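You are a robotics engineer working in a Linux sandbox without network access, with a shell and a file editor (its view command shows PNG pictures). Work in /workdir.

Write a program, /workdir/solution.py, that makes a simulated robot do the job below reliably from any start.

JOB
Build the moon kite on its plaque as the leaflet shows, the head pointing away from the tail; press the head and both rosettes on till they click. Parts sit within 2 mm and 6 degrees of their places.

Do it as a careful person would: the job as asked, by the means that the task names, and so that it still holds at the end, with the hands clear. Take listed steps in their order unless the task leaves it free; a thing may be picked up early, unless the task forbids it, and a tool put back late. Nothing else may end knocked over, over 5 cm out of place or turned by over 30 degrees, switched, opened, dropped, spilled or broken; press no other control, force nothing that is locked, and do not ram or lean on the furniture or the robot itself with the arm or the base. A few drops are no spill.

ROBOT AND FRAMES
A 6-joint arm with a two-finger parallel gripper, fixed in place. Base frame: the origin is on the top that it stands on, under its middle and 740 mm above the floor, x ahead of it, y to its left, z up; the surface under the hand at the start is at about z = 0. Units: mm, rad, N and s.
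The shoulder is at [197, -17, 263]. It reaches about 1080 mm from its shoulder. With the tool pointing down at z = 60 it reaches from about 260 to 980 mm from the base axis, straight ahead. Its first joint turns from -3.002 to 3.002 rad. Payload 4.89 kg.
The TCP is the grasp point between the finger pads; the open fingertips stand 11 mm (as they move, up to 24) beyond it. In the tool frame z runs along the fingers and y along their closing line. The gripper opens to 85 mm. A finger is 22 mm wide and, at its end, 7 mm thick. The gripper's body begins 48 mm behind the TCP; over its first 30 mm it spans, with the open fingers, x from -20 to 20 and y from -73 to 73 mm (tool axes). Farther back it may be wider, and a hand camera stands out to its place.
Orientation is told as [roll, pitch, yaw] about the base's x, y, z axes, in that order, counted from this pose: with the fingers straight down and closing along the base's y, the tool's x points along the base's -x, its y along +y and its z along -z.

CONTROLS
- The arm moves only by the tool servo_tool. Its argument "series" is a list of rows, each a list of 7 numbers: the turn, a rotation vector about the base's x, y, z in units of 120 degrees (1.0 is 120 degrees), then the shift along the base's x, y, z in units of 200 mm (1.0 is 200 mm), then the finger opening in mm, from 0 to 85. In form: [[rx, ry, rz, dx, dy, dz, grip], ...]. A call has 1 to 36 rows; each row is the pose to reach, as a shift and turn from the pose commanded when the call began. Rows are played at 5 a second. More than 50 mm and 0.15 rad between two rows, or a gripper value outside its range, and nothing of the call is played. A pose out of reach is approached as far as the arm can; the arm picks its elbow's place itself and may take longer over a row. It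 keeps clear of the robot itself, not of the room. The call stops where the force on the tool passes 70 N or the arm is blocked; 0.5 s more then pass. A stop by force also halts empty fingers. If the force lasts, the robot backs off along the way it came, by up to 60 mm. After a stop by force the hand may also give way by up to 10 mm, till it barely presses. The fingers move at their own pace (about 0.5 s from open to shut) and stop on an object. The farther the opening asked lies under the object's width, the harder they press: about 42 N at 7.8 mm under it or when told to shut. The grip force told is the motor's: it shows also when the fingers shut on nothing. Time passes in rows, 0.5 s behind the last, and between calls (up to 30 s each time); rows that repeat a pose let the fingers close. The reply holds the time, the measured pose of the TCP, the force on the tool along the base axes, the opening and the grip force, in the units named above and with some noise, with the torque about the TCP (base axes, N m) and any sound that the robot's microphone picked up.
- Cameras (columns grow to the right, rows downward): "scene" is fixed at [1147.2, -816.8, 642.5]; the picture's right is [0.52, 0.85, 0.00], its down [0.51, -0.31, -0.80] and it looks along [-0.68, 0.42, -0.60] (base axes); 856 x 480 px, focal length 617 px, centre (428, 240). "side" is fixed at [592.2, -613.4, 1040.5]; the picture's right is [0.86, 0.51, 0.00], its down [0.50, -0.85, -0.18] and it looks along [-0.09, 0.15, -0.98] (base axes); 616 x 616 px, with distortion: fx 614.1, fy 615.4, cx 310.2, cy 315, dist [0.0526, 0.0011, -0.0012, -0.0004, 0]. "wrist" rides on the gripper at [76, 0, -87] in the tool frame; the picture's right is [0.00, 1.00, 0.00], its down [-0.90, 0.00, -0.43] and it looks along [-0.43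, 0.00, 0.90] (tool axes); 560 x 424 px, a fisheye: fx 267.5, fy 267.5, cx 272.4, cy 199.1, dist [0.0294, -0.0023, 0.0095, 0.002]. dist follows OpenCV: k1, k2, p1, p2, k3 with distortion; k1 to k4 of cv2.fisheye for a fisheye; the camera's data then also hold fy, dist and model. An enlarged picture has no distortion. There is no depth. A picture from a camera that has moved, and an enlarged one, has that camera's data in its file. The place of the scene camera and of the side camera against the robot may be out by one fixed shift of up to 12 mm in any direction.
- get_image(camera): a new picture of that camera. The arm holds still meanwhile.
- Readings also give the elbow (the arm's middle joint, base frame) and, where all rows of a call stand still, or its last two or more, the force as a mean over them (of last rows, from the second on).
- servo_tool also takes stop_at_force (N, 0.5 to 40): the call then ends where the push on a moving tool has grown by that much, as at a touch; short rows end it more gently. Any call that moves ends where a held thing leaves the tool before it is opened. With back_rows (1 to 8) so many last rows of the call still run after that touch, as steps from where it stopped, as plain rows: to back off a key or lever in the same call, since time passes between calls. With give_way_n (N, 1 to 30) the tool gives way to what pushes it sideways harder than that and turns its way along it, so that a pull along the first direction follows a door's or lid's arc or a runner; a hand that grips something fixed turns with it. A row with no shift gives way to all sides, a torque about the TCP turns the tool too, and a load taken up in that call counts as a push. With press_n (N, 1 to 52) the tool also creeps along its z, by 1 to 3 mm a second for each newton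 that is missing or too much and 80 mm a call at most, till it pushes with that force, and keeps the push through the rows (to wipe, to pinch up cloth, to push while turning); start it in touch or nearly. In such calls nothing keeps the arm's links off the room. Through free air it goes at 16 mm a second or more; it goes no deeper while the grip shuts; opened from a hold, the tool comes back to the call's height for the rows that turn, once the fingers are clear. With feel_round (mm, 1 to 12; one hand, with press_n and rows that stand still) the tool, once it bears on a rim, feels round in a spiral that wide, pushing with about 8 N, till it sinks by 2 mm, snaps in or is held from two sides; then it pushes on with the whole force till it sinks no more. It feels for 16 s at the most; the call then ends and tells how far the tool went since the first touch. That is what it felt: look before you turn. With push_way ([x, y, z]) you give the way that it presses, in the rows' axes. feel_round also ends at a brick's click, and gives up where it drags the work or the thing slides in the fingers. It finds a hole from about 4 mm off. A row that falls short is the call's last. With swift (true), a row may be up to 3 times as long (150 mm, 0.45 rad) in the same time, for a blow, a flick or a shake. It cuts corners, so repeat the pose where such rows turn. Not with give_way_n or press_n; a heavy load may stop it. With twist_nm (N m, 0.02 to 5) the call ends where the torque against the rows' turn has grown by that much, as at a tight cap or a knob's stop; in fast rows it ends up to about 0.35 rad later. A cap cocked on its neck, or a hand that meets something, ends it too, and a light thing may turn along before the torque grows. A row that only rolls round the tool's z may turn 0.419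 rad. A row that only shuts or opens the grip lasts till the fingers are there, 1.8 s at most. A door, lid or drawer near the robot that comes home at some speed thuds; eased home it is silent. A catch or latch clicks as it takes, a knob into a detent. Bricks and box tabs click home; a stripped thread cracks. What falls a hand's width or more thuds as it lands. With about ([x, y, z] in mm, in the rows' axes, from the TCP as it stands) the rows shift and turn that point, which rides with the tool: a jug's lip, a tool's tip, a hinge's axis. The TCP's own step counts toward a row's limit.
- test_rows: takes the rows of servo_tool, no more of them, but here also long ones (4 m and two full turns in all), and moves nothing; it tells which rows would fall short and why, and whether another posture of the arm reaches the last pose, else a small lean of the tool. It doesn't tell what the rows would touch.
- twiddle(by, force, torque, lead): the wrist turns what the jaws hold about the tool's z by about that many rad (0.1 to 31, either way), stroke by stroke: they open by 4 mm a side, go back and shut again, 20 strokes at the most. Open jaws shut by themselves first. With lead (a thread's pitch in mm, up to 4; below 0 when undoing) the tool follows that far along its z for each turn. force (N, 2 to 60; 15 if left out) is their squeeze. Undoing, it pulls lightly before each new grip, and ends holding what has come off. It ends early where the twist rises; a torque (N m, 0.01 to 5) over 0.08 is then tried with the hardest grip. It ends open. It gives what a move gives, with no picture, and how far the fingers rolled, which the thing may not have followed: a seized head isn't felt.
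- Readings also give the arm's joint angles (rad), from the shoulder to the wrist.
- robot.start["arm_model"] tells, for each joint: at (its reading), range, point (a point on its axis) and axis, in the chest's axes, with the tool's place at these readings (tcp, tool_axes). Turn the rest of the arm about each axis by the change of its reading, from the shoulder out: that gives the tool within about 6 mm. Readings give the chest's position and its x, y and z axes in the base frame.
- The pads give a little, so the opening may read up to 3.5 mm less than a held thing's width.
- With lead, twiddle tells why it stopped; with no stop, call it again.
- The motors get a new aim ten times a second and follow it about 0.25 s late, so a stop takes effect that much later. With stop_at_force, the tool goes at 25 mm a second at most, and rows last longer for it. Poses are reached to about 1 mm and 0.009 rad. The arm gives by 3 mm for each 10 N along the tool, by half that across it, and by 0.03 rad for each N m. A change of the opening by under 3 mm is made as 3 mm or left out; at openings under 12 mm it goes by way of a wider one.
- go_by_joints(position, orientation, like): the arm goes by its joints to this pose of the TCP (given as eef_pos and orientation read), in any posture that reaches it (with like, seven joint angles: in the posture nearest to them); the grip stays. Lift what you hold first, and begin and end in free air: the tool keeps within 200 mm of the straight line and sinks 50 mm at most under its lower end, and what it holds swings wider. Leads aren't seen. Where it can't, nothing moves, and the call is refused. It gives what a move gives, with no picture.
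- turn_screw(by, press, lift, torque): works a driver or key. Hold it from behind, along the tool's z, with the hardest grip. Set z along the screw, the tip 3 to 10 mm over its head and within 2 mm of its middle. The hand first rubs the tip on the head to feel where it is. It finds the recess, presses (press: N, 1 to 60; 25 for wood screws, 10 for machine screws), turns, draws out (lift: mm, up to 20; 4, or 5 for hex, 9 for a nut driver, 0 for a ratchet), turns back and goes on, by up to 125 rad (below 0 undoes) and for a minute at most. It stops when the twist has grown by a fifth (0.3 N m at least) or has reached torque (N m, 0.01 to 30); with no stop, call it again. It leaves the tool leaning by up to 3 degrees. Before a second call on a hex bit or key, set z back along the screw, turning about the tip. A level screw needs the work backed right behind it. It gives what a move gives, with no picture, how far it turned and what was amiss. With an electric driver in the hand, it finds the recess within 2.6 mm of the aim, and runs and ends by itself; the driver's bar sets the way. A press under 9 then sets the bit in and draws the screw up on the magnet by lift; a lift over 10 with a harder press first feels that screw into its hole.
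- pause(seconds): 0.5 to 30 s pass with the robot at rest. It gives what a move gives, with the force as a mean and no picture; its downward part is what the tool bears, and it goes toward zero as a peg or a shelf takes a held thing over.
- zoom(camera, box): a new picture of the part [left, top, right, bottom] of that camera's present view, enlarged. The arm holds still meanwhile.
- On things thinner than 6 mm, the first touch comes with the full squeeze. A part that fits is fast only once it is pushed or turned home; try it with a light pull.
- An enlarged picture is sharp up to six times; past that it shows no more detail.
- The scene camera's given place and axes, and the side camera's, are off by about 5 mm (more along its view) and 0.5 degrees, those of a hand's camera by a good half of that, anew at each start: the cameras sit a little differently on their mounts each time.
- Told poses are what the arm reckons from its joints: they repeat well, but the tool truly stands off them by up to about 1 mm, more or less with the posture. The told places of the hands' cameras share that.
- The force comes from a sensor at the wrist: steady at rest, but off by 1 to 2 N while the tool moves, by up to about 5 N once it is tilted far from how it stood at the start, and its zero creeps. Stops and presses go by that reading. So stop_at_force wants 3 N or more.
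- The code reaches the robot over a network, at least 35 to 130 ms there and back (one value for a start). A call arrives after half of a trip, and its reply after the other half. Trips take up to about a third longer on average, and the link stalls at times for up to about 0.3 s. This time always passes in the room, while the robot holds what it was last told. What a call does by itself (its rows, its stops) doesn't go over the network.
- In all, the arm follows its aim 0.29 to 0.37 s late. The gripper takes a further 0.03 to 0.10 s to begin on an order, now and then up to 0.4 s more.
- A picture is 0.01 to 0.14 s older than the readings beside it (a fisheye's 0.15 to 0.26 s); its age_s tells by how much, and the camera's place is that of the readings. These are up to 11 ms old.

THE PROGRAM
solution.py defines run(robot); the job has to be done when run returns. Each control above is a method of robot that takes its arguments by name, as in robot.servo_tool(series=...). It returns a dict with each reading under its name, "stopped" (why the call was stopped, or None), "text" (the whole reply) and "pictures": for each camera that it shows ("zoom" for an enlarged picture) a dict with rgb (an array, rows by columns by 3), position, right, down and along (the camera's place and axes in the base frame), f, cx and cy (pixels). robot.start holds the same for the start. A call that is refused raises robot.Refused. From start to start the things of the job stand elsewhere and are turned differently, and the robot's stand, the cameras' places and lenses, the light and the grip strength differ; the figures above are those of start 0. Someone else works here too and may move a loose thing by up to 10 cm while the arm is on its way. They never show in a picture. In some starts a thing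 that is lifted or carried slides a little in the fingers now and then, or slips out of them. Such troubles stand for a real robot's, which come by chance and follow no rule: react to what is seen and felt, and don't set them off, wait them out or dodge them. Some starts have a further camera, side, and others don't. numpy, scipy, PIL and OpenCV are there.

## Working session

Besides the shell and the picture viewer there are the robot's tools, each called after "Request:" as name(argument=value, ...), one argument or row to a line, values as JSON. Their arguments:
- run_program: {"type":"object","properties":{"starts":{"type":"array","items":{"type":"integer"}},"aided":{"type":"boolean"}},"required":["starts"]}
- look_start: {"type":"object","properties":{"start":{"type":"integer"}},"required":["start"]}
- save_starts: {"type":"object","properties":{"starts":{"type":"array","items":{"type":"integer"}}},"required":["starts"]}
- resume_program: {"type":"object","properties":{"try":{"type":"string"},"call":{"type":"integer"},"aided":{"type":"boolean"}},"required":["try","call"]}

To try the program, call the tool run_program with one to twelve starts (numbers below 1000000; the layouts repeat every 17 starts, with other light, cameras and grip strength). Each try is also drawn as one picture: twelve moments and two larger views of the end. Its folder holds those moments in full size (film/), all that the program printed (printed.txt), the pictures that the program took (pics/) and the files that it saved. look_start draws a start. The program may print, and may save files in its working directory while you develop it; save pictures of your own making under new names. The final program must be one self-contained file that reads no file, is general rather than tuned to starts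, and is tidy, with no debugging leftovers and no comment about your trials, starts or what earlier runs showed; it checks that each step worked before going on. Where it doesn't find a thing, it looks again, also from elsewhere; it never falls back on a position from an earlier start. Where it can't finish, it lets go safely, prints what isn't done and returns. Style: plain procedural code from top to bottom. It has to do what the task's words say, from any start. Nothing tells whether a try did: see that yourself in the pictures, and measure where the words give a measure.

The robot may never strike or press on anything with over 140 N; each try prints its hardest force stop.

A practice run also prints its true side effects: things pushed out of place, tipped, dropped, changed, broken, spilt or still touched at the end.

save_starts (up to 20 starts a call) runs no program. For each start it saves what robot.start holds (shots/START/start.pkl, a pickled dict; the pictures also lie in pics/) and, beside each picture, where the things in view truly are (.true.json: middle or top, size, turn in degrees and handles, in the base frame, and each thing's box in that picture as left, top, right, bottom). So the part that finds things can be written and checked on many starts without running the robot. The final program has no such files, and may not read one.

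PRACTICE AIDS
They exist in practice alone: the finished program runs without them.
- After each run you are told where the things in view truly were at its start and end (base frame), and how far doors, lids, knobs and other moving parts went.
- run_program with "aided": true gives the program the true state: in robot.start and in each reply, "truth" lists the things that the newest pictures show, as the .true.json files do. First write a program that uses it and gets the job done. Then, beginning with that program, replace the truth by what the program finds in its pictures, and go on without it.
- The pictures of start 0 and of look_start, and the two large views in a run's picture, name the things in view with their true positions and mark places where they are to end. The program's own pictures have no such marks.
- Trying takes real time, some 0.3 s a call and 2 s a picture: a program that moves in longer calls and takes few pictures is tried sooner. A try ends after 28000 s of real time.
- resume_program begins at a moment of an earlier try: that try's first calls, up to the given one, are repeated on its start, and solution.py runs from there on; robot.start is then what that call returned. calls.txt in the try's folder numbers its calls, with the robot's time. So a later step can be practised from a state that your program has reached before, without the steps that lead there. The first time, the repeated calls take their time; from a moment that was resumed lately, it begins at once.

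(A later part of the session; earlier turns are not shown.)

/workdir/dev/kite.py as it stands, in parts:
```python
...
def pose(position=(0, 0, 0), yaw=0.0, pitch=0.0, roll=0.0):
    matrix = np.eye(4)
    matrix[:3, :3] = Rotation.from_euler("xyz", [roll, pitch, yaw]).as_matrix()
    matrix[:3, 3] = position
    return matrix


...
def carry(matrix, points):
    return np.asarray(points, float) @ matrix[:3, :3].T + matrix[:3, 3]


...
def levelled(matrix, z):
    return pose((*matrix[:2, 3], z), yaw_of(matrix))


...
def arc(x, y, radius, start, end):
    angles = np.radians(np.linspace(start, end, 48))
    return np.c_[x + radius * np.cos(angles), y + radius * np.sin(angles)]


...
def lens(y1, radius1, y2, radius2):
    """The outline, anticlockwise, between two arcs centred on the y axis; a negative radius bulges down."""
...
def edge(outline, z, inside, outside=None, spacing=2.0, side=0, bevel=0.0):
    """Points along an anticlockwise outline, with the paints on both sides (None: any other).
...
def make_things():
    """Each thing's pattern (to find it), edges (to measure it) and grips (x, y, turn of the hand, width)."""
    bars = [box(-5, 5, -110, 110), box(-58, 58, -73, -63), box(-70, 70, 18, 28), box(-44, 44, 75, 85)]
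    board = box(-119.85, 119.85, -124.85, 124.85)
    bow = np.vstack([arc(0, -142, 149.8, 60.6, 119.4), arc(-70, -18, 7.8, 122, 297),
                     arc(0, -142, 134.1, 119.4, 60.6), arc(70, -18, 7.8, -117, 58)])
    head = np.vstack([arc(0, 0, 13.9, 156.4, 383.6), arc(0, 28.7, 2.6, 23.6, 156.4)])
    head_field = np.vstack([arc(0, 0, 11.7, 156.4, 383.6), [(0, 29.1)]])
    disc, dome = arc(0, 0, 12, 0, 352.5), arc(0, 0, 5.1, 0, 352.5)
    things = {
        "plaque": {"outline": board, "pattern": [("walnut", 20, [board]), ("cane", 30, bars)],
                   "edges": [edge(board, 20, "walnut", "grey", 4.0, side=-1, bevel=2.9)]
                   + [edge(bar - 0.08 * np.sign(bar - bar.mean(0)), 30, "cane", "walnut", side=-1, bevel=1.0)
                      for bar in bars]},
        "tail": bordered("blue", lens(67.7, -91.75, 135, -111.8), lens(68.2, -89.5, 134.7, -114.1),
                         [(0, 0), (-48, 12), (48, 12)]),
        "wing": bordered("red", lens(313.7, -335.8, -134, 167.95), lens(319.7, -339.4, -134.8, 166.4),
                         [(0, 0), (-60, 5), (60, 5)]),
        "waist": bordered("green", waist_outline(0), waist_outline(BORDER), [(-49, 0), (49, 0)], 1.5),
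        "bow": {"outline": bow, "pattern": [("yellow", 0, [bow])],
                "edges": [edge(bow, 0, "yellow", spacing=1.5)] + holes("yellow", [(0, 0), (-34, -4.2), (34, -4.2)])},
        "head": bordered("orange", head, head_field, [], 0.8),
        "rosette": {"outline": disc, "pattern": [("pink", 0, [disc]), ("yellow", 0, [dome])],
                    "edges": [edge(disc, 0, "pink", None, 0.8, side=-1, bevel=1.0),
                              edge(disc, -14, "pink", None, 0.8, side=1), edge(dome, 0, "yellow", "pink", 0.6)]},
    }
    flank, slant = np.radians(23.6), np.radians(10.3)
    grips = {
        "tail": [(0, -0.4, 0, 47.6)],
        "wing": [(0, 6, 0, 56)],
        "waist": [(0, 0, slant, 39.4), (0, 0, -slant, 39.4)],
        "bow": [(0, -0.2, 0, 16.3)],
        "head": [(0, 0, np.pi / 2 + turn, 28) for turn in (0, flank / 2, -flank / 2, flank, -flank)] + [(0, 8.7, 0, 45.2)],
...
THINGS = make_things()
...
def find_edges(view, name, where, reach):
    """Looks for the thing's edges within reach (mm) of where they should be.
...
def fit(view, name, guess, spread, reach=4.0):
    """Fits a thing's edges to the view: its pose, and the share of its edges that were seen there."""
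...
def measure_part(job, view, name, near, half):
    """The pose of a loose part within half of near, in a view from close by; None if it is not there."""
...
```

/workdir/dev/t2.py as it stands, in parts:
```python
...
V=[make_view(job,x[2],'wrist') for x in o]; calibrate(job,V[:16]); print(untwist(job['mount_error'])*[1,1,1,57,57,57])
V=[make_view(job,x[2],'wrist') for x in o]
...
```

```bash
cd /workdir && sed -n 330,700p dev/kite.py
```

```text
    grid = plan_grid(centre, half, z + height, step)
    mask = painted(colours_at(view, project(view, grid)), paint).astype(np.uint8)
    mask = cv2.morphologyEx(mask, cv2.MORPH_CLOSE, np.ones((5, 5), np.uint8))
    _, _, stats, middles = cv2.connectedComponentsWithStats(mask)
    found = []
    for blob, (column, row) in zip(stats[1:], middles[1:]):
        middle = grid[int(row), int(column)]
        if 0.25 * area < blob[4] * step ** 2 < 5 * area and 150 < np.linalg.norm(middle[:2] - FIRST_AXIS[:2]) < 1080:
            found.append(match(view, name, middle, z, max(blob[2:4]) * step / 3 + 8))
    return found


def find_edges(view, name, where, reach):
    """Looks for the thing's edges within reach (mm) of where they should be.

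    Gives the model points whose edge was found, the normal of the plane through the
    camera and the edge as seen, and the number of points looked for."""
    eye = carry(np.linalg.inv(where), view["pose"][:3, 3])
    size = np.array(view["rgb"].shape[1::-1])
    points, planes, sought = [np.zeros((0, 3))], [np.zeros((0, 3))], 0
    for line in THINGS[name]["edges"]:
        normal, tangent = line["normals"], np.cross(UP, line["normals"])
        core = line["points"] - line["bevel"] * (normal + UP)
        across = unit(np.cross(tangent, eye - core))
        point = core + line["bevel"] * across
        pixel = project(view, carry(where, point))
        keep = (line["side"] * (((eye - point) * normal).sum(1)) >= 0) & ((pixel > 5) & (pixel < size - 6)).all(1)
        if not keep.any():
            continue
        point, across, tangent = point[keep], across[keep], tangent[keep]
        sought += len(point)
        step = 0.5 * np.linalg.norm(eye - point, axis=1).mean() / view["f"]
        offsets = np.arange(-int(reach / step) - 10, int(reach / step) + 11) * step
        rays = point[:, None] + across[:, None] * offsets[None, :, None]
        colours = colours_at(view, project(view, carry(where, rays)))
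        slope = np.linalg.norm(gaussian_filter1d(colours, 1.8, axis=1, order=1), axis=2)
        smooth = gaussian_filter1d(colours, 1.0, axis=1)
        inside = painted(smooth, line["inside"])
        outside = painted(smooth, line["outside"]) if line["outside"] else ~inside
        if line["side"]:
            outside &= smooth.max(2) > (0.15 if line["outside"] else 0.3)
        gap = int(np.clip(1.0 / step, 2, 5))
        fits = np.roll(inside, gap, axis=1) & np.roll(outside, -gap, axis=1) & (np.abs(offsets) <= reach + step)
        peak = (slope >= np.roll(slope, 1, axis=1)) & (slope >= np.roll(slope, -1, axis=1)) & (slope > 0.015)
        merit = slope * (fits & peak) * (1 - 0.3 * np.abs(offsets) / (reach + step))
        rows = np.flatnonzero(merit.max(1) > 0)
        at = merit[rows].argmax(1)
        left, top, right = (slope[rows, at + d] for d in (-1, 0, 1))
        offset = offsets[at] + step * 0.5 * (left - right) / (left - 2 * top + right - 1e-9)
        seen = point[rows] + across[rows] * offset[:, None]
        points.append(point[rows])
        planes.append(unit(np.cross(tangent[rows], eye - seen)) @ where[:3, :3].T)
    return np.vstack(points), np.vstack(planes), sought


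def solve(jacobian, misses, strayed, spread, scale):
    """The step that best cancels the misses (mm), with little weight on outliers."""
    step = np.zeros(len(spread))
    for _ in range(8):
        weights = 1 / (1 + ((misses + jacobian @ step) / scale) ** 2) / 0.3 ** 2
        normal = jacobian.T @ (jacobian * weights[:, None]) + np.diag(spread ** -2.0)
        step = -np.linalg.solve(normal, jacobian.T @ (weights * misses) + strayed / spread ** 2)
    return step


def fit(view, name, guess, spread, reach=4.0):
    """Fits a thing's edges to the view: its pose, and the share of its edges that were seen there."""
    where, eye = guess, view["pose"][:3, 3]
    if name == "rosette":
        spread = spread * [1, 1, 1, 1, 1, 0.001]
    for within in (reach, reach, reach / 2, reach / 4 + 0.3, 0.8, 0.6):
        points, planes, sought = find_edges(view, name, where, within)
        misses = ((carry(where, points) - eye) * planes).sum(1)
        local = planes @ where[:3, :3]
        step = solve(np.c_[local, np.cross(points, local)], misses, untwist(between(guess, where)), spread, within / 4)
        where = where @ twist(step)
    close = 0.2 + 0.4 * np.linalg.norm(eye - where[:3, 3]) / view["f"]
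    count = (np.abs(((carry(where, points) - eye) * planes).sum(1)) < close).sum()
    return where, count / max(sought, 100)


def calibrate(job, views):
    """Fits the error of the hand camera's mount and the plaque's pose to views from several sides."""
    spread = np.r_[[3.0] * 3, [0.007] * 3, 20, 20, 0.2]
    job["plaque"] = levelled(job["plaque"], 0)
    for within in (9, 7, 5, 3, 2, 1.2, 0.8, 0.8):
        rows, misses = [], []
        for view in views:
            view["pose"] = view["told"] @ job["mount_error"]
            points, planes, _ = find_edges(view, "plaque", job["plaque"], within)
            rays = carry(job["plaque"], points) - view["pose"][:3, 3]
            in_camera, in_plaque = planes @ view["pose"][:3, :3], planes @ job["plaque"][:3, :3]
            rows.append(np.c_[-in_camera, -np.cross(rays @ view["pose"][:3, :3], in_camera),
                              in_plaque[:, :2], np.cross(points, in_plaque)[:, 2]])
            misses.append((rays * planes).sum(1))
        strayed = np.r_[untwist(job["mount_error"]), 0, 0, 0]
        step = solve(np.vstack(rows), np.concatenate(misses), strayed, spread, within / 4)
        job["mount_error"] = job["mount_error"] @ twist(step[:6])
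        job["plaque"] = job["plaque"] @ pose((step[6], step[7], 0), step[8])
    return all((np.abs(miss) < 0.5).sum() > 120 for miss in misses)


def leaflet_points(x, y, yaw, across, up):
    """Points of the leaning sheet whose foot has its middle at x, y."""
    back = up * np.cos(LEAFLET_LEAN)
    return np.stack(np.broadcast_arrays(x + across * np.cos(yaw) - back * np.sin(yaw),
                                        y + across * np.sin(yaw) + back * np.cos(yaw), up * np.sin(LEAFLET_LEAN)), -1)


def find_leaflet(views, plaque):
    """The pose of the leaflet's sheet (x across, y up along it), found by its pictures; or None."""
    middles = np.array(LEAFLET_PICTURES, float)
    inner = [(-24, -16), (24, -20), (-22, 20), (26, 14)]
    outer = [(-46, 0), (46, 0), (-10, -40), (10, -42)]
    marks = np.vstack([middles + offset for offset in inner + outer])
    signs = np.repeat([1.0] * len(inner) + [-1.0] * len(outer), len(middles))
    inks = []
    for view in views:
        ink = (np.ptp(view["rgb"], axis=2) > 0.15 * view["rgb"].max(2)) & (view["rgb"].max(2) > 0.2)
        inks.append(ink.astype(np.float32))

    def best_of(places, blur):
        points = leaflet_points(*places.T[:, :, None], *marks.T)
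        score = 0
        for view, ink in zip(views, inks):
            pixels = project(view, points)
            score = score + map_coordinates(cv2.GaussianBlur(ink, (0, 0), blur), [pixels[..., 1], pixels[..., 0]], order=1)
        score = score @ signs / (len(views) * len(marks) / 2)
        return score.max(), places[score.argmax()]

    coarse = []
    for yaw in np.radians(np.arange(0, 360, 5)):
        across, away = (grid.ravel() for grid in np.meshgrid(np.arange(-200, 201, 16), np.arange(125, 330, 14)))
        feet = carry(pose(plaque[:3, 3], yaw), np.c_[across, away, 0 * away])
        coarse.append(best_of(np.c_[feet[:, :2], np.full(len(feet), yaw)], 3.0))
    score, place = max(coarse, key=lambda item: item[0])
    lattice = np.stack(np.meshgrid(*[np.arange(-4, 5)] * 3), -1).reshape(-1, 3)
    for steps in ((4, 4, 0.02), (1.5, 1.5, 0.006)):
        score, place = best_of(place + lattice * steps, 2.5)
    return pose((place[0], place[1], 0), place[2], roll=LEAFLET_LEAN) if score > 0.12 else None


# ---------------------------------------------------------------- the arm

def fingertip(opening):
    """How far the fingertips stand beyond the TCP."""
    return float(np.interp(opening, [0, 16, 28, 40, 55, 70, 85], [24.0, 24.4, 23.9, 22.6, 20.2, 16.4, 11.2]))


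def heading(hand):
    """The first joint's angle for this pose of the hand."""
    x, y, _ = carry(hand, HAND_LENGTH * UP) - FIRST_AXIS
    return np.arctan2(y, x) - np.arcsin(min(WRIST_OFFSET / np.hypot(x, y), 1.0))


def arm_balls(hand):
    """Centres and radii of balls that fill the arm at this pose; None if it is out of easy reach."""
    turn = heading(hand)
    ahead, left = np.array([np.cos(turn), np.sin(turn), 0]), np.array([-np.sin(turn), np.cos(turn), 0])
    wrist = carry(hand, HAND_LENGTH * UP)
    knuckle = wrist - WRIST_LINK * unit(np.cross(left, hand[:3, 2]))
    out, up = (knuckle - FIRST_AXIS) @ ahead, knuckle[2] - FIRST_AXIS[2]
    span = np.hypot(out, up)
    if not 170 < span < UPPER_ARM + FOREARM - 25 or abs(wrap(turn - yaw_of(hand))) > 2.9:
        return None
    rise = np.arctan2(up, out) + np.arccos((UPPER_ARM ** 2 + span ** 2 - FOREARM ** 2) / (2 * UPPER_ARM * span))
    elbow = FIRST_AXIS + UPPER_ARM * (np.cos(rise) * ahead + np.sin(rise) * UP)
    around = np.radians(np.arange(0, 360, 20))[:, None]
    links = [(FIRST_AXIS + 190 * left + 54 * (np.cos(around) * ahead + np.sin(around) * UP), 15),
             (np.linspace(FIRST_AXIS, elbow, 18) + 138 * left, 56),
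             (FIRST_AXIS + np.outer([100, 120, 140], left), 70),
             (np.linspace(elbow, knuckle - WRIST_OFFSET * left, 12), 50),
             (np.linspace(knuckle - (WRIST_OFFSET + 20) * left, knuckle, 6), 50),
             (np.linspace(knuckle + 0.2 * (knuckle - wrist), wrist, 6), 50),
             (np.linspace(carry(hand, 90 * UP), carry(hand, (HAND_LENGTH + 20) * UP), 7), 48),
             (carry(hand, [(0, 0, 0), (0, 30, 10), (0, -30, 10), (0, 50, 55), (0, -50, 55)]), 28),
             (carry(hand, [(-78, 0, 100)]), 32)]
    return np.vstack([centres for centres, _ in links]), np.concatenate([[r] * len(c) for c, r in links])


def clearance(job, hand):
    """The gap between the arm and the leaflet at this pose; very negative if it is out of reach."""
    balls = arm_balls(hand)
    if balls is None:
        return -1000.0
    if job["leaflet"] is None:
        return 1000.0
    local = carry(np.linalg.inv(job["leaflet"]), balls[0])
    nearest = np.clip(local, [-LEAFLET_SIZE[0] / 2, 0, 0], [LEAFLET_SIZE[0] / 2, LEAFLET_SIZE[1], 0])
    return float((np.linalg.norm(local - nearest, axis=1) - balls[1]).min())


def path(start, goal, shares):
    """Poses along the straight way, turning the way round that the last joint allows."""
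    ends = []
    for hand in (start, goal):
        roll, pitch, yaw = Rotation.from_matrix(hand[:3, :3]).as_euler("xyz")
        ends.append(np.r_[hand[:3, 3], heading(hand) + wrap(yaw - heading(hand)), pitch, roll])
    way = [ends[0] + share * (ends[1] - ends[0]) for share in shares]
    return [pose(values[:3], *values[3:]) for values in way], ends[1] - ends[0]


def measured(reply):
    roll, pitch, yaw = reply["orientation"]
    return pose(reply["eef_pos"], yaw, pitch, roll)


def play(job, poses, **options):
    """Plays poses as one call and keeps track of the commanded pose."""
    origin, rows = job["hand"], []
    for hand in poses:
        turn = Rotation.from_matrix(hand[:3, :3] @ origin[:3, :3].T).as_rotvec()
        rows.append([float(value) for value in (*turn / np.radians(120), *(hand - origin)[:3, 3] / 200, job["opening"])])
    reply = job["reply"] = job["robot"].servo_tool(series=rows, **options)
    short = np.linalg.norm(reply["eef_pos"] - poses[-1][:3, 3]) > 4
    job["hand"] = measured(reply) if reply["stopped"] or short or "press_n" in options else poses[-1]
    return reply


def move(job, goal, stride=45.0, settle=0, **options):
    """Moves straight to goal, easing in and out. False if the arm was stopped on its way."""
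    _, change = path(job["hand"], goal, [])
    rows = int(np.ceil(max(np.linalg.norm(change[:3]) / stride, np.linalg.norm(change[3:]) / 0.13, 1)))
    strides = np.r_[0.5, np.ones(rows - 1), 0.5] if rows > 2 else np.ones(rows)
    poses = path(job["hand"], goal, np.cumsum(strides) / strides.sum())[0] + [goal] * settle
    while poses:
        count = 20 if np.linalg.norm(change[3:]) > 2.7 else 36
        if play(job, poses[:count], **options)["stopped"]:
            return False
        poses = poses[count:]
    return True


def set_fingers(job, opening):
    job["opening"] = float(np.clip(opening, 0, 85))
    return play(job, [job["hand"]] * 3)["grip_width"]


def at_height(hand, z):
    return raised(hand, z - hand[2, 3])


def travel(job, goal, settle=2):
    """Takes the empty hand to goal: straight if that clears the leaflet, or else over it."""
    level = max(job["hand"][2, 3], goal[2, 3], CARRY_Z + 30)
    for z in (level, SURVEY_Z):
        start, end = at_height(job["hand"], max(z, job["hand"][2, 3])), at_height(goal, max(z, goal[2, 3]))
        if min(job["hand"][2, 3], goal[2, 3]) > CARRY_Z + 30 and z == level:
            start, end = job["hand"], goal
        gaps = [clearance(job, hand) for hand in path(start, end, np.linspace(0, 1, 12))[0]]
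        if min(gap for gap in gaps + [1000] if gap > -1000) >= min(15, gaps[0] - 1, gaps[-1] - 1):
            break
    stations = [hand for hand, other in ((start, job["hand"]), (end, goal)) if abs(hand[2, 3] - other[2, 3]) > 1]
    return all(move(job, hand) for hand in stations) and move(job, goal, settle=settle)


def over_plaque(job, z, yaw=None):
    """The upright hand over the plaque's middle, turned as little as the joints allow."""
    hand = pose((*job["plaque"][:2, 3], z))
    turn = np.clip(wrap((yaw_of(job["hand"]) if yaw is None else yaw) - heading(hand)), -2.8, 2.8)
    return hand @ pose(yaw=heading(hand) + turn)


# ---------------------------------------------------------------- looking round

def survey(job, centre):
    """Looks all round from high over centre, and through the fixed cameras."""
    views = []
    for turn in sorted((-1.3, 0.7, 2.5), key=lambda turn: turn * np.sign(wrap(heading(job["hand"]) - yaw_of(job["hand"])))):
        hand = pose((centre[0], centre[1], SURVEY_Z))
        travel(job, hand @ pose(yaw=heading(hand) + turn))
        views.append(take(job, "wrist"))
    job["survey"] = views + [take(job, camera) for camera in job["fixed_cameras"]]


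def lookouts():
    """Places from which the hand camera sees all that the arm can reach."""
    return [FIRST_AXIS[:2] + 560 * np.array([np.cos(turn), np.sin(turn)]) for turn in (-0.6, -1.2, 0.0, 0.7)]


def find_plaque(job):
    """Finds the plaque, calibrates the hand camera on it, and finds the leaflet."""
    move(job, at_height(job["hand"], max(SURVEY_Z, job["hand"][2, 3])))
    views = [take(job, camera) for camera in job["fixed_cameras"]]
    for lookout in lookouts() + [None]:
        found = [hit for view in views for hit in spot(view, "plaque", 0, FIRST_AXIS, 1000) if hit[0] > 0.4]
        if found:
            job["plaque"] = max(found, key=lambda hit: hit[0])[1]
            survey(job, job["plaque"][:2, 3])
            high = look_at(job, "plaque", job["plaque"], 80)
            score, guess = match(high, "plaque", job["plaque"][:2, 3], 0, 130)
            if score > 0.45:
                job["plaque"] = fit(high, "plaque", guess, ON_TABLE, 6)[0]
                job["leaflet"] = find_leaflet(job["survey"][:3], job["plaque"])
                views = [high]
                for turn in (1.0, -1.0):
                    yaw = heading(job["hand"]) + turn * np.sign(wrap(yaw_of(high["hand"]) - heading(job["hand"])))
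                    travel(job, over_plaque(job, 150, yaw))
                    views.append(look_at(job, "plaque", job["plaque"], 10))
                if calibrate(job, views):
                    for view in job["survey"][:3]:
                        view["pose"] = view["told"] @ job["mount_error"]
                    job["leaflet"] = find_leaflet(job["survey"][:3], job["plaque"])
                    return
                job["mount_error"] = np.eye(4)
        if lookout is not None:
            survey(job, lookout)
            views = job["survey"]
    raise Trouble("the plaque was not found")


def track_plaque(job, view):
    """Measures the plaque anew in the view, also if it has been moved. False if it is not seen."""
    where, share = fit(view, "plaque", job["plaque"], ON_TABLE, 3)
    if share < 0.25:
        yaws = yaw_of(job["plaque"]) + np.radians(np.arange(-40, 41, 2))
        guess = match(take(job, "wrist"), "plaque", job["plaque"][:2, 3], 0, 130, yaws)[1]
        where, share = fit(view, "plaque", guess, ON_TABLE, 8)
        if share < 0.25:
            return False
    job["plaque"] = levelled(where, 0)
    job["plaque_seen"] = where
    return True


def is_taken(job, view, name, where):
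    """Whether a match shows a picture on the leaflet or a part that is already on the kite."""
    eye, point = view["pose"][:3, 3], where[:3, 3]
    if job["leaflet"] is not None:
        near, far = carry(np.linalg.inv(job["leaflet"]), [eye, point])
        across, up, _ = near + (far - near) * near[2] / (near[2] - far[2])
        if near[2] * far[2] < 0 and abs(across) < LEAFLET_SIZE[0] / 2 and 0 < up < LEAFLET_SIZE[1]:
            return True
    for other, seat in job["done"]:
        placed = carry(job["plaque"], seat)
        if other == name and np.linalg.norm(np.cross(placed - eye, unit(point - eye))) < 15:
            return True
    return False


def sightings(job, name):
    """Where the last survey shows this part, the best match first."""
    z = 24.0 if THINGS[name]["height"] < 10 else 14.0
    found = [(score - 0.2 * (index > 2), where) for index, view in enumerate(job["survey"])
             for score, where in spot(view, name, z, job["plaque"][:2, 3], 650)
             if score > 0.35 and not is_taken(job, view, name, where)]
    places = []
    for _, where in sorted(found, key=lambda hit: -hit[0]):
        if all(np.linalg.norm(where[:2, 3] - other[:2, 3]) > 30 for other in places + job["emptied"].get(name, [])):
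            places.append(where)
    return places


def measure_part(job, view, name, near, half):
    """The pose of a loose part within half of near, in a view from close by; None if it is not there."""
    height = THINGS[name]["height"]
    best = (None, 0.45)
    for z in (near[2, 3], height, height + 18, height + 30, height + 42):
        for score, guess in spot(view, name, z, near[:2, 3], half + np.abs(THINGS[name]["outline"]).max()):
            if score > 0.3 and not is_taken(job, view, name, guess):
                level = ANY_WAY * [1, 1, 1, 0.2, 0.2, 1] if name == "rosette" else ANY_WAY
                where, share = fit(view, name, guess, level, 6 if height < 10 else 3)
                share -= np.linalg.norm(where[:2, 3] - near[:2, 3]) / 1000
                best = max(best, (where, share), key=lambda item: item[1])
        if best[1] > 0.6:
            break
    return best[0]


# ---------------------------------------------------------------- picking up
```

```bash
cd /workdir && sed -n 700,1100p dev/kite.py; cat dev/debug.py; cat dev/mk.sh; cat dev/t1.py; cat dev/t2.py
```

```text
def room_for_fingers(view, name, where):
    """A function that gives the distance of points from anything but the part and what it lies on."""
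    thing, step, half = THINGS[name], 1.0, 60
    grid = plan_grid(where[:2, 3], half, where[2, 3] - thing["height"] / 2, step)
    pixels = project(view, grid)
    colours = cv2.GaussianBlur(colours_at(view, pixels), (0, 0), 1.0)
    on_board = where[2, 3] > thing["height"] + 12
    clutter = ~painted(colours, "walnut" if on_board else "grey") & (np.ptp(colours, axis=2) > 0.06)
    corners = np.vstack([np.c_[thing["outline"] * 1.15, np.full(len(thing["outline"]), z)] for z in (1, -thing["height"])])
    own = np.zeros(view["rgb"].shape[:2], np.float32)
    cv2.fillConvexPoly(own, cv2.convexHull(project(view, carry(where, corners)).astype(np.int32)), 1.0)
    clutter &= cv2.remap(own, pixels.astype(np.float32), None, cv2.INTER_NEAREST) == 0
    clutter = cv2.morphologyEx(clutter.astype(np.uint8), cv2.MORPH_OPEN, np.ones((3, 3), np.uint8))
    distance = cv2.distanceTransform(1 - clutter, cv2.DIST_L2, 5) * step

    def room(points):
        cells = (points[:, :2] - where[:2, 3]) / step + half
        return map_coordinates(distance, cells.T[::-1], order=1, mode="nearest")
    return room


def grip_pose(name, where, grip, lean):
    """The hand's pose, in the part's frame, for a grip with this lean about the closing line."""
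    x, y, turn, width = grip
    height, corner = THINGS[name]["height"], 10 * abs(np.sin(lean))
    depth = 11.0 if height > 10 else 6.5 + corner
    depth = min(depth, where[2, 3] - 0.8)
    return pose((x, y, 0), turn, lean) @ pose((0, 0, fingertip(width) - (depth - corner) / np.cos(lean)))


def seat_pose(job, name, seat, part, plaque=None):
    """Where the part is to end; a part that fits either way round is turned as little as may be."""
    goal = (job["plaque"] if plaque is None else plaque) @ pose(seat, np.pi / 2 if name == "waist" else 0.0)
    turn = wrap(yaw_of(part) - yaw_of(goal))
    if name == "rosette":
        return goal @ pose(yaw=turn)
    return goal @ pose(yaw=np.pi) if name == "waist" and abs(turn) > np.pi / 2 else goal


def plan_grip(job, name, seat, where, room=None):
    """The grip and lean that keep the arm in reach and clear of things, here and at the kite."""
    height = THINGS[name]["height"]
    leans = np.radians([0, -8, 8, -15, 15] + ([-22, 22, -30, 30] if height > 10 else []))
    plans = []
    for grip in THINGS[name]["grips"]:
        for lean in leans:
            hold = grip_pose(name, where, grip, lean)
            hand = where @ hold
            cost = 40 * abs(lean) + 2 * abs(wrap(yaw_of(hand) - heading(hand) - 0.3)) + 12 * (name == "head" and grip[3] > 30)
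            if room is not None:
                x, y = np.meshgrid(np.linspace(-11, 11, 7), grip[3] / 2 + np.array([1, 6, 11, 15]))
                tips = np.c_[np.tile(x.ravel(), 2), np.r_[y.ravel(), -y.ravel()], np.full(2 * x.size, -fingertip(grip[3]))]
                gaps = room(carry(hand, tips))
                cost += 2 * max(0, 8 - gaps.min()) + 100 * (gaps < 1).mean()
            plans.append((cost, grip, lean, hold))
    best = (np.inf, None)
    for cost, grip, lean, hold in sorted(plans, key=lambda plan: plan[0]):
        if cost >= best[0]:
            break
        hand = where @ hold
        lifted = raised(hand, CARRY_Z + height - where[2, 3])
        middle = pose((*(job["plaque"] - where)[:2, 3], 0)) @ lifted
        gaps = [clearance(job, each) for each in [hand, raised(hand, 70)] + path(lifted, middle, [0.25, 0.5, 0.75])[0]]
        end = seat_pose(job, name, seat, where) @ hold
        gaps.append(clearance(job, end))
        cost += 2 * max(0, 18 - min(gaps))
        best = min(best, (cost, (grip, lean)), key=lambda item: item[0])
    return best[1] if best[0] < 500 else None


def pick_up(job, name, seat, where):
    """Looks at the part that was seen at where, and lifts it. Gives its pose in the hand, or None."""
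    thing = THINGS[name]
    small, room = thing["height"] > 10, None
    for half, above in ((110, 70), (40, 32), (40, 32), (40, 32)):
        plan = plan_grip(job, name, seat, where, room)
        if plan is None:
            return None
        hand = where @ grip_pose(name, where, *plan)
        job["opening"] = 85.0 if half > 100 else plan[0][3] + (10 if small else 14)
        if half > 100 or np.linalg.norm((hand - job["hand"])[:2, 3]) > 25:
            travel(job, raised(hand, max(above, CARRY_Z + 30 - hand[2, 3])))
        if half < 100:
            move(job, raised(hand, above), settle=3)
        view = look_at(job, name, where, 45 if half > 100 else 12)
        seen = measure_part(job, view, name, where, half)
        if seen is None or (small and half > 100 and np.linalg.norm((seen - where)[:2, 3]) > 20):
            view = take(job, "wrist")
            seen = measure_part(job, view, name, where, 130)
            if seen is None:
                return None
        if name == "rosette":
            seen = pose(seen[:3, 3], yaw_of(where))
        elif name == "waist" and abs(wrap(yaw_of(seen) - yaw_of(where))) > np.pi / 2:
            seen = seen @ pose(yaw=np.pi)
        if seen[2, 2] > np.cos(0.04):
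            seen = pose(seen[:3, 3], yaw_of(seen))
        for z in (thing["height"], thing["height"] + 18 + 2 * small):
            if abs(seen[2, 3] - z) < (3 if small else 1.5):
                eye = view["pose"][:3, 3]
                seen[:3, 3] = eye + (seen[:3, 3] - eye) * (z - eye[2]) / (seen[2, 3] - eye[2])
        shift = untwist(between(where, seen))
        where = seen
        if half < 100 and np.linalg.norm(shift[:3]) < 6 and np.linalg.norm(shift[3:]) < 0.15:
            break
        if small:
            room = room_for_fingers(view, name, where)
    else:
        return None
    width = plan[0][3]
    hand = where @ grip_pose(name, where, *plan)
    move(job, raised(hand, 16))
    if not move(job, hand, stride=4, stop_at_force=5):
        lack = job["hand"][2, 3] - hand[2, 3]
        if lack > 3:
            move(job, raised(job["hand"], 40))
            return None
        move(job, raised(job["hand"], fingertip(width) - fingertip(job["opening"]) + 0.5))
    set_fingers(job, width - 12)
    if abs(job["reply"]["grip_width"] - width + 1.5) > 4:
        set_fingers(job, width + 10)
        move(job, raised(job["hand"], 40))
        return None
    hold = between(measured(job["reply"]), where)
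    job["emptied"].setdefault(name, []).append(where)
    job["width"] = job["reply"]["grip_width"]
    move(job, raised(job["hand"], CARRY_Z + thing["height"] - where[2, 3]), stride=15)
    return hold


# ---------------------------------------------------------------- putting on

def holding(job):
    return job["reply"]["grip_width"] > job["opening"] + 2.5


def see_in_hand(job, name, hold):
    """Measures the held part. Gives its pose in the hand and the view; the pose is None if it is not seen."""
    view = look_at(job, name, job["hand"] @ hold, 8)
    spread = np.array([5, 5, 1.0, 0.01, 0.01, 0.2]) if name == "rosette" else np.array([5, 5, 2, 0.03, 0.03, 0.2])
    where, share = fit(view, name, view["hand"] @ hold, spread, 3)
    if share < 0.3:
        guess = view["hand"] @ hold
        yaws = yaw_of(guess) + np.radians([0] if name == "rosette" else np.arange(-30, 31, 2))
        for sunk in (0, 4):
            where_else, share_else = fit(view, name, match(view, name, guess[:2, 3], guess[2, 3] - sunk, 20, yaws)[1], ANY_WAY, 6)
            if share_else > share:
                where, share = where_else, share_else
    return (between(view["hand"], where) if share > 0.2 else None), view


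def line_up(job, name, seat, hold):
    """Brings the held part over its pegs. Gives the hand's pose at which it is seated, and the hold."""
    height = THINGS[name]["height"]
    hover = (49.0 if name in ("bow", "head") else 55.0) + height - seat[2]
    goal = seat_pose(job, name, seat, job["hand"] @ hold) @ np.linalg.inv(hold)
    for _ in range(6):
        if np.linalg.norm((goal - job["hand"])[:2, 3]) > 8 or abs(wrap(yaw_of(goal) - yaw_of(job["hand"]))) > 0.1:
            above = raised(goal, CARRY_Z + height - seat[2])
            move(job, at_height(job["hand"], above[2, 3]), stride=15)
            if holding(job):
                move(job, above, stride=25)
        if holding(job):
            move(job, raised(goal, hover), stride=10, settle=3)
        if not holding(job):
            return None, None
        plaque_seen = track_plaque(job, look_at(job, "plaque", job["plaque"], 10))
        hold, view = see_in_hand(job, name, hold)
        if hold is None or not plaque_seen:
            return None, hold
        part = view["hand"] @ hold
        shift = seat_pose(job, name, seat, part, job["plaque_seen"]) @ np.linalg.inv(part)
        error = untwist(between(part, shift @ part))
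        goal = shift @ view["hand"]
        if np.linalg.norm(error[:2]) < 1.5 and np.linalg.norm(error[3:]) < 0.03:
            return goal, hold
    return None, hold


def clicked(reply):
    return "click" in reply["text"].lower()


def let_go(job):
    set_fingers(job, job["reply"]["grip_width"] + 12)
    move(job, raised(job["hand"], 30), stride=15)


def put_on(job, name, seat, hold):
    """Carries the held part to the kite, lets it down on its pegs and lets go. False if that failed."""
    height = THINGS[name]["height"]
    part = job["hand"] @ hold
    goal = seat_pose(job, name, seat, part)
    if abs(wrap(yaw_of(goal) - yaw_of(part))) > 0.5:
        middle = pose((*(job["plaque"] - part)[:2, 3], 0)) @ job["hand"]
        turned = pose((*job["plaque"][:2, 3], CARRY_Z + height), yaw_of(goal)) @ np.linalg.inv(hold)
        if move(job, middle, stride=30) and holding(job):
            move(job, turned)
    for attempt in range(5):
        if not holding(job):
            return False
        goal, hold = line_up(job, name, seat, hold)
        if goal is None:
            return False
        start = at_height(goal, job["hand"][2, 3])
        move(job, start, settle=1)
        move(job, raised(goal, -0.5), stride=2.5, stop_at_force=8)
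        lack = job["reply"]["eef_pos"][2] - goal[2, 3]
        print(f"{name}: stands {lack:.1f} mm over its seat")
        if lack < (6 if height > 10 else 4):
            if height > 10:
                for force in (15, 25, 35, 50):
                    reply = play(job, [job["hand"]] * 6, press_n=force, push_way=[0, 0, -1])
                    if clicked(reply):
                        break
                move(job, at_height(job["hand"], goal[2, 3]))
            let_go(job)
            return True
        move(job, start, stride=5)
    return False


def inspect(job, name, seat):
    """The part's shift and turn from its seat, seen from above; None if it is not there."""
    goal = job["plaque"] @ pose(seat)
    hand = over_plaque(job, 0)
    job["opening"] = 85.0
    travel(job, pose(goal[:3, 3] + [0, 0, 75], yaw_of(hand)))
    if not track_plaque(job, look_at(job, "plaque", job["plaque"], 10)):
        return None
    goal = seat_pose(job, name, seat, job["plaque"], job["plaque_seen"])
    where, share = fit(look_at(job, name, goal, 10), name, goal, ANY_WAY, 4)
    return untwist(between(goal, where)) if share > 0.4 else None


def do_step(job, name, seat):
    for attempt in range(4):
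        for where in sightings(job, name)[:3]:
            hold = pick_up(job, name, seat, where)
            if hold is not None:
                break
        else:
            survey(job, job["plaque"][:2, 3])
            job["emptied"] = {}
            continue
        if put_on(job, name, seat, hold):
            print(name, "is off by", np.round(inspect(job, name, seat), 3))
            return
        raise Trouble(f"the {name} did not go on")
    raise Trouble(f"the {name} was not found")


def run(robot):
    hand = measured(robot.start)
    job = {"robot": robot, "reply": robot.start, "hand": hand, "opening": 85.0, "white": {},
           "mount": between(hand, camera_pose(robot.start["pictures"]["wrist"])), "mount_error": np.eye(4),
           "fixed_cameras": [camera for camera in robot.start["pictures"] if camera != "wrist"],
           "plaque": None, "leaflet": None, "survey": [], "done": [], "emptied": {}}
    try:
        find_plaque(job)
        for name, seat in STEPS:
            do_step(job, name, seat)
            job["done"].append((name, seat))
    except Trouble as trouble:
        print("Not done:", trouble)


# ======== development instrumentation ========
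import pickle as _pk, time as _tm, traceback as _tb
np.set_printoptions(suppress=True, precision=2, linewidth=200)
_LOG=open('log.txt','w'); _N=[0,0]
def _log(*a): print(*a,file=_LOG,flush=True)
def _p6(m): 
    r,p,y=Rotation.from_matrix(m[:3,:3]).as_euler('xyz',degrees=True); return '(%.2f %.2f %.2f | %.2f %.2f %.2f)'%(*m[:3,3],r,p,y)
_fit=fit
def fit(view,name,guess,spread,reach=4.0):
    w,s=_fit(view,name,guess,spread,reach); _N[0]+=1
    _log('  fit#%d'%_N[0],name,_p6(w),'share %.2f'%s,'d',untwist(between(guess,w))*[1,1,1,57.3,57.3,57.3],'f%.0f'%view['f'])
    im=np.clip(view['rgb'][...,::-1]*170,0,255).astype(np.uint8).copy()
    for l in THINGS[name]['edges']:
        for p in project(view,carry(w,l['points'])): cv2.circle(im,tuple(int(a*16) for a in p),10,(0,0,255),-1,cv2.LINE_AA,4)
    for p in project(view,carry(w,find_edges(view,name,w,.4)[0])): cv2.circle(im,tuple(int(a*16) for a in p),14,(0,255,0),-1,cv2.LINE_AA,4)
    cv2.putText(im,'%d %s %.2f'%(_N[0],name,s),(5,20),0,.6,(255,255,0),2)
    cv2.imwrite('fit%03d.jpg'%_N[0],im)
    return w,s
def _trace(n,show=lambda r:r):
    f=globals()[n]
    def g(*a,**k):
        _log('>',n,*[x for x in a if isinstance(x,(str,tuple))]); t=_tm.process_time(); r=f(*a,**k)
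        def sh(x): return _p6(x) if isinstance(x,np.ndarray) and x.shape==(4,4) else [sh(y) for y in x] if isinstance(x,(list,tuple)) else '..' if isinstance(x,dict) else round(float(x),2) if isinstance(x,float) else x
        _log('<',n,sh(r),'cpu %.1f'%(_tm.process_time()-t)); return r
    globals()[n]=g
for _n in ('find_leaflet','calibrate','sightings','plan_grip','pick_up','line_up','put_on','inspect','survey','measure_part','press_home','rescue','check_kite','turn_over','set_down'):
    if _n in globals(): _trace(_n)
class _Rob:
    def __init__(s,r): s._r=r; s.start=r.start; s.Refused=r.Refused
    def __getattr__(s,n):
        f=getattr(s._r,n)
        def g(**k):
            r=f(**k); _N[1]+=1
            if 'eef_pos' in r:
                extra=[l for l in r['text'].split('\n') if not l.startswith(('time_s','eef_pos','orientation','ft_force','torque','grip_','joint','elbow','chest'))]
                _log('  c%d'%_N[1],n,len(k.get('series',[])),{a:b for a,b in k.items() if a!='series'} or '','t%.0f'%r['time_s'],r['eef_pos'],r['orientation'],'F',r['ft_force'],'g',r['grip_width'],r['grip_force'],' | '.join(e[:150] for e in extra))
            else: _log('  c%d'%_N[1],n,k)
            return r
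        return g
_run=run
_cal=calibrate
def calibrate(job,views):
    r=_cal(job,views); _log('mount error',untwist(job['mount_error'])*[1,1,1,57.3,57.3,57.3],'plaque',_p6(job['plaque'])); return r
def run(robot):
    _run(_Rob(robot))
#!/bin/bash
cd /workdir; cat dev/kite.py > solution.py
for f in "$@"; do cat dev/$f.py >> solution.py; done
python3 -m py_compile solution.py && rm -rf __pycache__
import sys,pickle,time,json; sys.path.insert(0,'dev')
from kite import *
np.set_printoptions(suppress=True,precision=2,linewidth=200)
def p3(m): return '(%.1f %.1f %.1f | %.1f)'%(*m[:3,3],np.degrees(yaw_of(m)))
for s in (3,8,9,11,12):
    o,T,st=pickle.load(open(f'runs/005_start{s}/out.pkl','rb'))
    job=dict(white={},mount_error=np.eye(4),done=[],leaflet=None)
    V=[make_view(job,x[2],'scene' if x[0]=='scene' else 'wrist') for x in o]
    t=time.time(); hits=spot(V[1],'plaque',0,FIRST_AXIS,1000); print(s,[(round(a,2),p3(b)) for a,b in hits],round(time.time()-t,1))
    g=max(hits,key=lambda h:h[0])[1]; sc,g=match(V[3],'plaque',g[:2,3],0,130); job['plaque'],sh=fit(V[3],'plaque',g,ON_TABLE,6)
    ok=calibrate(job,V[3:6]); print('  ',round(sc,2),round(sh,2),ok,p3(job['plaque']),untwist(job['mount_error'])*[1,1,1,57,57,57],[(t['centre'],t['yaw']) for t in T if t['name']=='kite plaque'])
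    V=[make_view(job,x[2],'scene' if x[0]=='scene' else 'wrist') for x in o]
    t=time.time(); L=find_leaflet(V[:1],job['plaque']); print('   leaflet',L is not None and p3(pose(L[:3,3],yaw_of(L))@pose((0,96,0))),[(t['centre'],t['yaw']) for t in T if t['name']=='leaflet'],round(time.time()-t,1))
    for t,v in zip([t for t in T if t['name'] not in('kite plaque','leaflet')],V[6:]):
        n={'crescent tail':'tail','kite wing':'wing','humming bow':'bow','waist piece':'waist','kite head':'head'}.get(t['name'],t['name'])
        t0=time.time(); w=measure_part(job,v,n,pose([*t['centre'][:2],t['foot_top_z'][1]]),40)
        if w is not None:
            ol=THINGS[n]['outline']; c=carry(w,[*(ol.min(0)+ol.max(0))/2,0]); sh=fit(v,n,w,ANY_WAY)[1]
        print('   ',n,w is not None and (c-[*t['centre'][:2],0],round(float(np.degrees(yaw_of(w))-t['yaw']),1),round(float(np.degrees(np.arccos(w[2,2]))),1),round(float(sh),2)),round(time.time()-t0,1))
# residual of each edge line when the part is held at its known height and level
import sys,pickle; sys.path.insert(0,'dev')
from kite import *
np.set_printoptions(suppress=True,precision=2,linewidth=200)
o=pickle.load(open('runs/004_start0/out.pkl','rb'))
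job=dict(white={'wrist':table_colour(pickle.load(open('shots/0/start.pkl','rb'))['pictures']['wrist']['rgb'])},mount_error=np.eye(4),done=[],leaflet=None,plaque=pose((543,-360,0),.105))
V=[make_view(job,x[2],'wrist') for x in o]; calibrate(job,V[:16]); print(untwist(job['mount_error'])*[1,1,1,57,57,57])
V=[make_view(job,x[2],'wrist') for x in o]
for i,(n,c) in enumerate((('tail',(272,-329,24)),('wing',(280,-422,24)),('bow',(790,-427,24)),('waist',(790,-367,24)),('head',(815,-268,14)),('rosette',(648,-530,14)))):
    for v in V[16+3*i:19+3*i]:
        w=measure_part(job,v,n,pose(c),30); z=w[2,3]
        w=fit(v,n,levelled(w,c[2]),np.array([9,9,1e-4,1e-6,1e-6,.2]),4)[0]
        res=[]; E=THINGS[n]['edges']
        for l in E:
            THINGS[n]['edges']=[l]; P,pl,_=find_edges(v,n,w,.8)
            idx=[np.argmin(np.linalg.norm(l['points']-p,axis=1)) for p in P]
            r=-((carry(w,P)-v['pose'][:3,3])*pl).sum(1)/((l['normals'][idx]@w[:3,:3].T)*pl).sum(1)
            res.append('%.2f(%d/%d)'%(np.median(r) if len(r) else 9,len(r),len(l['points'])))
        THINGS[n]['edges']=E; print(n,'z %.1f'%z,w[:2,3],*res)
```

```bash
cd /workdir && python3 dev/t2.py; cat shots/0/pics/*wrist*.true.json 2>/dev/null | head -80; ls shots/0 shots/0/pics
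```

```text
[ 1.02  0.62 -1.58 -0.15  0.16  0.29]
tail z 25.0 [ 273.32 -329.25] 0.40(225/238) -0.00(193/248) 0.10(21/21) 0.02(21/21) 0.01(21/21)
tail z 25.1 [ 273.57 -329.23] 0.41(228/238) 0.05(144/248) 0.10(21/21) -0.03(21/21) -0.02(21/21)
tail z 24.6 [ 273.64 -329.49] 0.34(229/238) -0.03(207/248) 0.09(21/21) -0.07(21/21) -0.05(21/21)
wing z 24.0 [ 280.22 -421.41] 0.07(200/214) -0.07(205/225) 0.07(21/21) 0.03(18/21) 0.00(18/21)
wing z 24.3 [ 280.57 -421.3 ] 0.10(199/214) -0.02(112/225) 0.08(21/21) -0.02(18/21) -0.02(18/21)
wing z 23.9 [ 280.69 -421.58] 0.05(201/214) -0.08(209/225) 0.10(21/21) 0.01(18/21) -0.00(19/21)
bow z 27.1 [ 790.37 -427.05] 0.19(214/227) 0.04(21/21) -0.06(21/21) -0.03(21/21)
bow z 24.1 [ 790.54 -427.14] 0.18(227/227) 0.03(21/21) -0.06(21/21) -0.05(21/21)
bow z 27.0 [ 790.62 -427.11] 0.18(212/227) 0.05(21/21) -0.04(21/21) -0.05(21/21)
waist z 24.3 [ 790.72 -366.29] 0.08(145/169) 0.01(158/178) -0.07(21/21) -0.06(21/21)
waist z 24.0 [ 790.61 -366.13] 0.03(145/169) -0.02(101/178) -0.06(21/21) -0.05(21/21)
waist z 24.0 [ 790.92 -366.27] 0.03(146/169) -0.03(168/178) -0.05(21/21) -0.06(21/21)
head z 13.7 [ 815.86 -267.97] 0.02(115/124) -0.04(89/142)
head z 13.9 [ 816.01 -267.83] 0.03(117/124) -0.04(89/142)
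head z 13.9 [ 816.4  -268.07] 0.00(116/124) -0.09(68/142)
rosette z 10.2 [ 648.13 -528.6 ] -0.46(54/94) -0.14(28/94) -0.13(53/53)
rosette z 10.1 [ 648.27 -528.36] -0.29(54/94) -0.30(8/94) -0.16(53/53)
rosette z 10.1 [ 648.34 -528.77] -0.50(54/94) -0.08(29/94) -0.14(53/53)
{"time_s": 0.0, "things": [{"name": "kite plaque", "centre": [543.0, -360.0, 26.0], "size": [240.0, 250.0, 51.0], "yaw": 6.0, "tilt": 0, "foot_top_z": [0.0, 51.0], "box": [331, 271, 444, 355]}, {"name": "crescent tail", "centre": [272.0, -309.0, 21.0], "size": [184.0, 91.0, 6.0], "yaw": 3.0, "tilt": 0, "foot_top_z": [18.0, 24.0], "box": [418, 174, 472, 262]}, {"name": "kite wing", "centre": [280.0, -416.0, 21.0], "size": [215.0, 56.0, 6.0], "yaw": -2.0, "tilt": 0, "foot_top_z": [18.0, 24.0], "box": [375, 169, 408, 253]}, {"name": "humming bow", "centre": [790.0, -437.0, 21.0], "size": [156.0, 34.0, 6.0], "yaw": 2.0, "tilt": 0, "foot_top_z": [18.0, 24.0]}, {"name": "waist piece", "centre": [790.0, -367.0, 21.0], "size": [40.0, 120.0, 6.0], "yaw": 92.0, "tilt": 0, "foot_top_z": [18.0, 24.0]}, {"name": "rosette", "centre": [712.0, -383.0, 7.0], "size": [24.0, 24.0, 14.0], "yaw": 16.0, "tilt": 0, "foot_top_z": [0.0, 14.0], "box": [355, 351, 366, 360]}, {"name": "rosette", "centre": [648.0, -530.0, 7.0], "size": [24.0, 24.0, 14.0], "yaw": 32.0, "tilt": 0, "foot_top_z": [0.0, 14.0], "box": [306, 342, 316, 352]}, {"name": "kite head", "centre": [810.0, -262.0, 7.0], "size": [28.0, 45.0, 14.0], "yaw": 44.0, "tilt": 0, "foot_top_z": [0.0, 14.0]}]}shots/0:
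pics
start.pkl

shots/0/pics:
000_scene.json
000_scene.png
000_scene.true.json
000_side.json
000_side.png
000_side.true.json
000_wrist.json
000_wrist.png
000_wrist.true.json
```

View /workdir/start0/pics/000_scene.png

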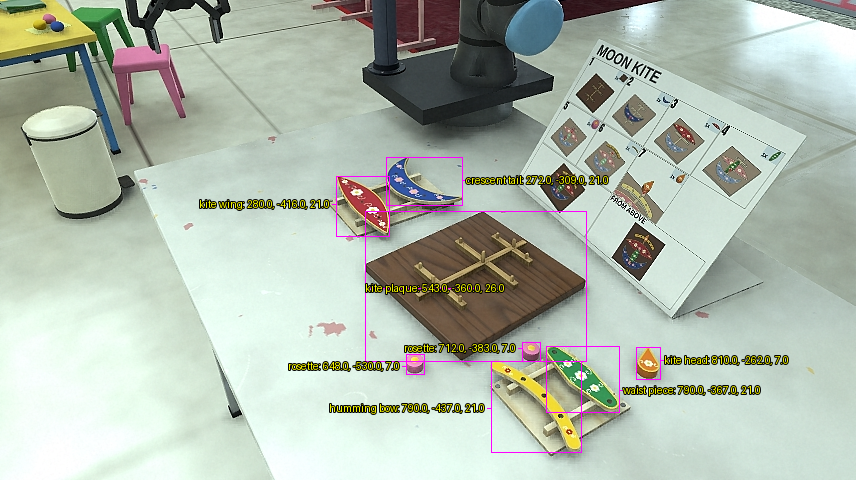

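```bash
cd /workdir && cat > dev/t3.py <<'EOF'
exec(open('dev/t2.py').read().split("for i,(n,c)")[0])
n,c='tail',(272,-329,24)
for v in V[16:19]:
    w=measure_part(job,v,n,pose(c),30)
    E=THINGS[n]['edges']; THINGS[n]['edges']=E[1:]
    w=fit(v,n,levelled(w,c[2]),np.array([9,9,1e-4,1e-6,1e-6,.2]),2)[0]
    l=E[0]; THINGS[n]['edges']=[l]; P,pl,_=find_edges(v,n,w,1.2)
    idx=[np.argmin(np.linalg.norm(l['points']-p,axis=1)) for p in P]
    r=-((carry(w,P)-v['pose'][:3,3])*pl).sum(1)/((l['normals'][idx]@w[:3,:3].T)*pl).sum(1)
    Q=P+l['normals'][idx]*r[:,None]; low=l['normals'][idx][:,1]<0
    for m in (low,~low):
        q=Q[m]; q=q[np.abs(q[:,0])<78]
        for _ in range(3):
            A=np.c_[2*q[:,1],np.ones(len(q))]; s=np.linalg.lstsq(A,(q[:,:2]**2).sum(1),rcond=None)[0]; R=np.sqrt(s[1]+s[0]**2)
            e=np.hypot(q[:,0],q[:,1]-s[0])-R; q=q[np.abs(e)<3*e.std()]
        print(round(s[0],2),round(R,2),round(e.std(),2),end=' | ')
    print()
    THINGS[n]['edges']=E
EOF
python3 dev/t3.py
```

```text
[ 1.02  0.62 -1.58 -0.15  0.16  0.29]
68.24 89.99 0.07 | 134.82 113.89 0.07 | 
68.09 89.85 0.06 | 134.59 113.69 0.06 | 
67.89 89.65 0.07 | 134.35 113.51 0.07 | 
```

```bash
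cd /workdir && python3 - <<'EOF'
import re
s=open('dev/kite.py').read()
s=s.replace("lens(68.2, -89.5, 134.7, -114.1)","lens(68.1, -89.85, 134.6, -113.7)")
s=s.replace("""arc(0, -142, 149.8, 60.6, 119.4), arc(-70, -18, 7.8, 122, 297),
                     arc(0, -142, 134.1, 119.4, 60.6), arc(70, -18, 7.8, -117, 58)""","""arc(0, -142, 149.98, 60.6, 119.4), arc(-70, -18, 7.98, 122, 297),
                     arc(0, -142, 133.92, 119.4, 60.6), arc(70, -18, 7.98, -117, 58)""")
s=s.replace("arc(0, 0, 12, 0, 352.5), arc(0, 0, 5.1, 0, 352.5)","arc(0, 0, 11.87, 0, 352.5), arc(0, 0, 4.96, 0, 352.5)")
s=s.replace('side=-1, bevel=1.0),\n                              edge(disc, -14','side=-1, bevel=1.5),\n                              edge(disc, -14')
open('dev/kite.py','w').write(s)
EOF
python3 dev/t2.py; python3 - <<'EOF'
import pickle,numpy as np,cv2
o=pickle.load(open('/workdir/runs/004_start0/out.pkl','rb'))
ims=[o[i][2]['rgb'] for i in (28,29,31,32)]
im=np.vstack([np.hstack(ims[:2]),np.hstack(ims[2:])])
cv2.imwrite('/workdir/v/ros.png',im[...,::-1])
EOF
```

```text
[ 1.02  0.62 -1.58 -0.15  0.16  0.29]
tail z 24.1 [ 273.35 -329.3 ] 0.02(225/241) -0.01(194/248) 0.09(21/21) 0.05(21/21) 0.02(21/21)
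tail z 24.2 [ 273.58 -329.27] 0.01(228/241) 0.03(144/248) 0.08(21/21) -0.03(21/21) -0.02(21/21)
tail z 23.7 [ 273.69 -329.53] -0.03(228/241) -0.05(207/248) 0.09(21/21) -0.03(21/21) -0.05(21/21)
wing z 24.0 [ 280.22 -421.41] 0.07(200/214) -0.07(205/225) 0.07(21/21) 0.03(18/21) 0.00(18/21)
wing z 24.3 [ 280.57 -421.3 ] 0.10(199/214) -0.02(112/225) 0.08(21/21) -0.02(18/21) -0.02(18/21)
wing z 23.9 [ 280.69 -421.58] 0.05(201/214) -0.08(209/225) 0.10(21/21) 0.01(18/21) -0.00(19/21)
bow z 24.3 [ 790.38 -427.12] 0.02(214/228) 0.05(21/21) -0.05(21/21) -0.05(21/21)
bow z 24.1 [ 790.56 -427.18] 0.00(228/228) 0.04(21/21) -0.04(21/21) -0.06(21/21)
bow z 24.1 [ 790.65 -427.16] 0.00(213/228) 0.04(21/21) -0.04(21/21) -0.05(21/21)
waist z 24.3 [ 790.72 -366.29] 0.08(145/169) 0.01(158/178) -0.07(21/21) -0.06(21/21)
waist z 24.0 [ 790.61 -366.13] 0.03(145/169) -0.02(101/178) -0.06(21/21) -0.05(21/21)
waist z 24.0 [ 790.92 -366.27] 0.03(146/169) -0.03(168/178) -0.05(21/21) -0.06(21/21)
head z 13.7 [ 815.86 -267.97] 0.02(115/124) -0.04(89/142)
head z 13.9 [ 816.01 -267.83] 0.03(117/124) -0.04(89/142)
head z 13.9 [ 816.4  -268.07] 0.00(116/124) -0.09(68/142)
rosette z 12.9 [ 648.07 -528.69] -0.13(54/93) -0.06(26/93) 0.00(51/51)
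rosette z 13.0 [ 648.27 -528.49] -0.11(54/93) -0.03(7/93) -0.00(51/51)
rosette z 12.8 [ 648.44 -528.82] -0.15(54/93) -0.04(29/93) 0.00(51/51)
```

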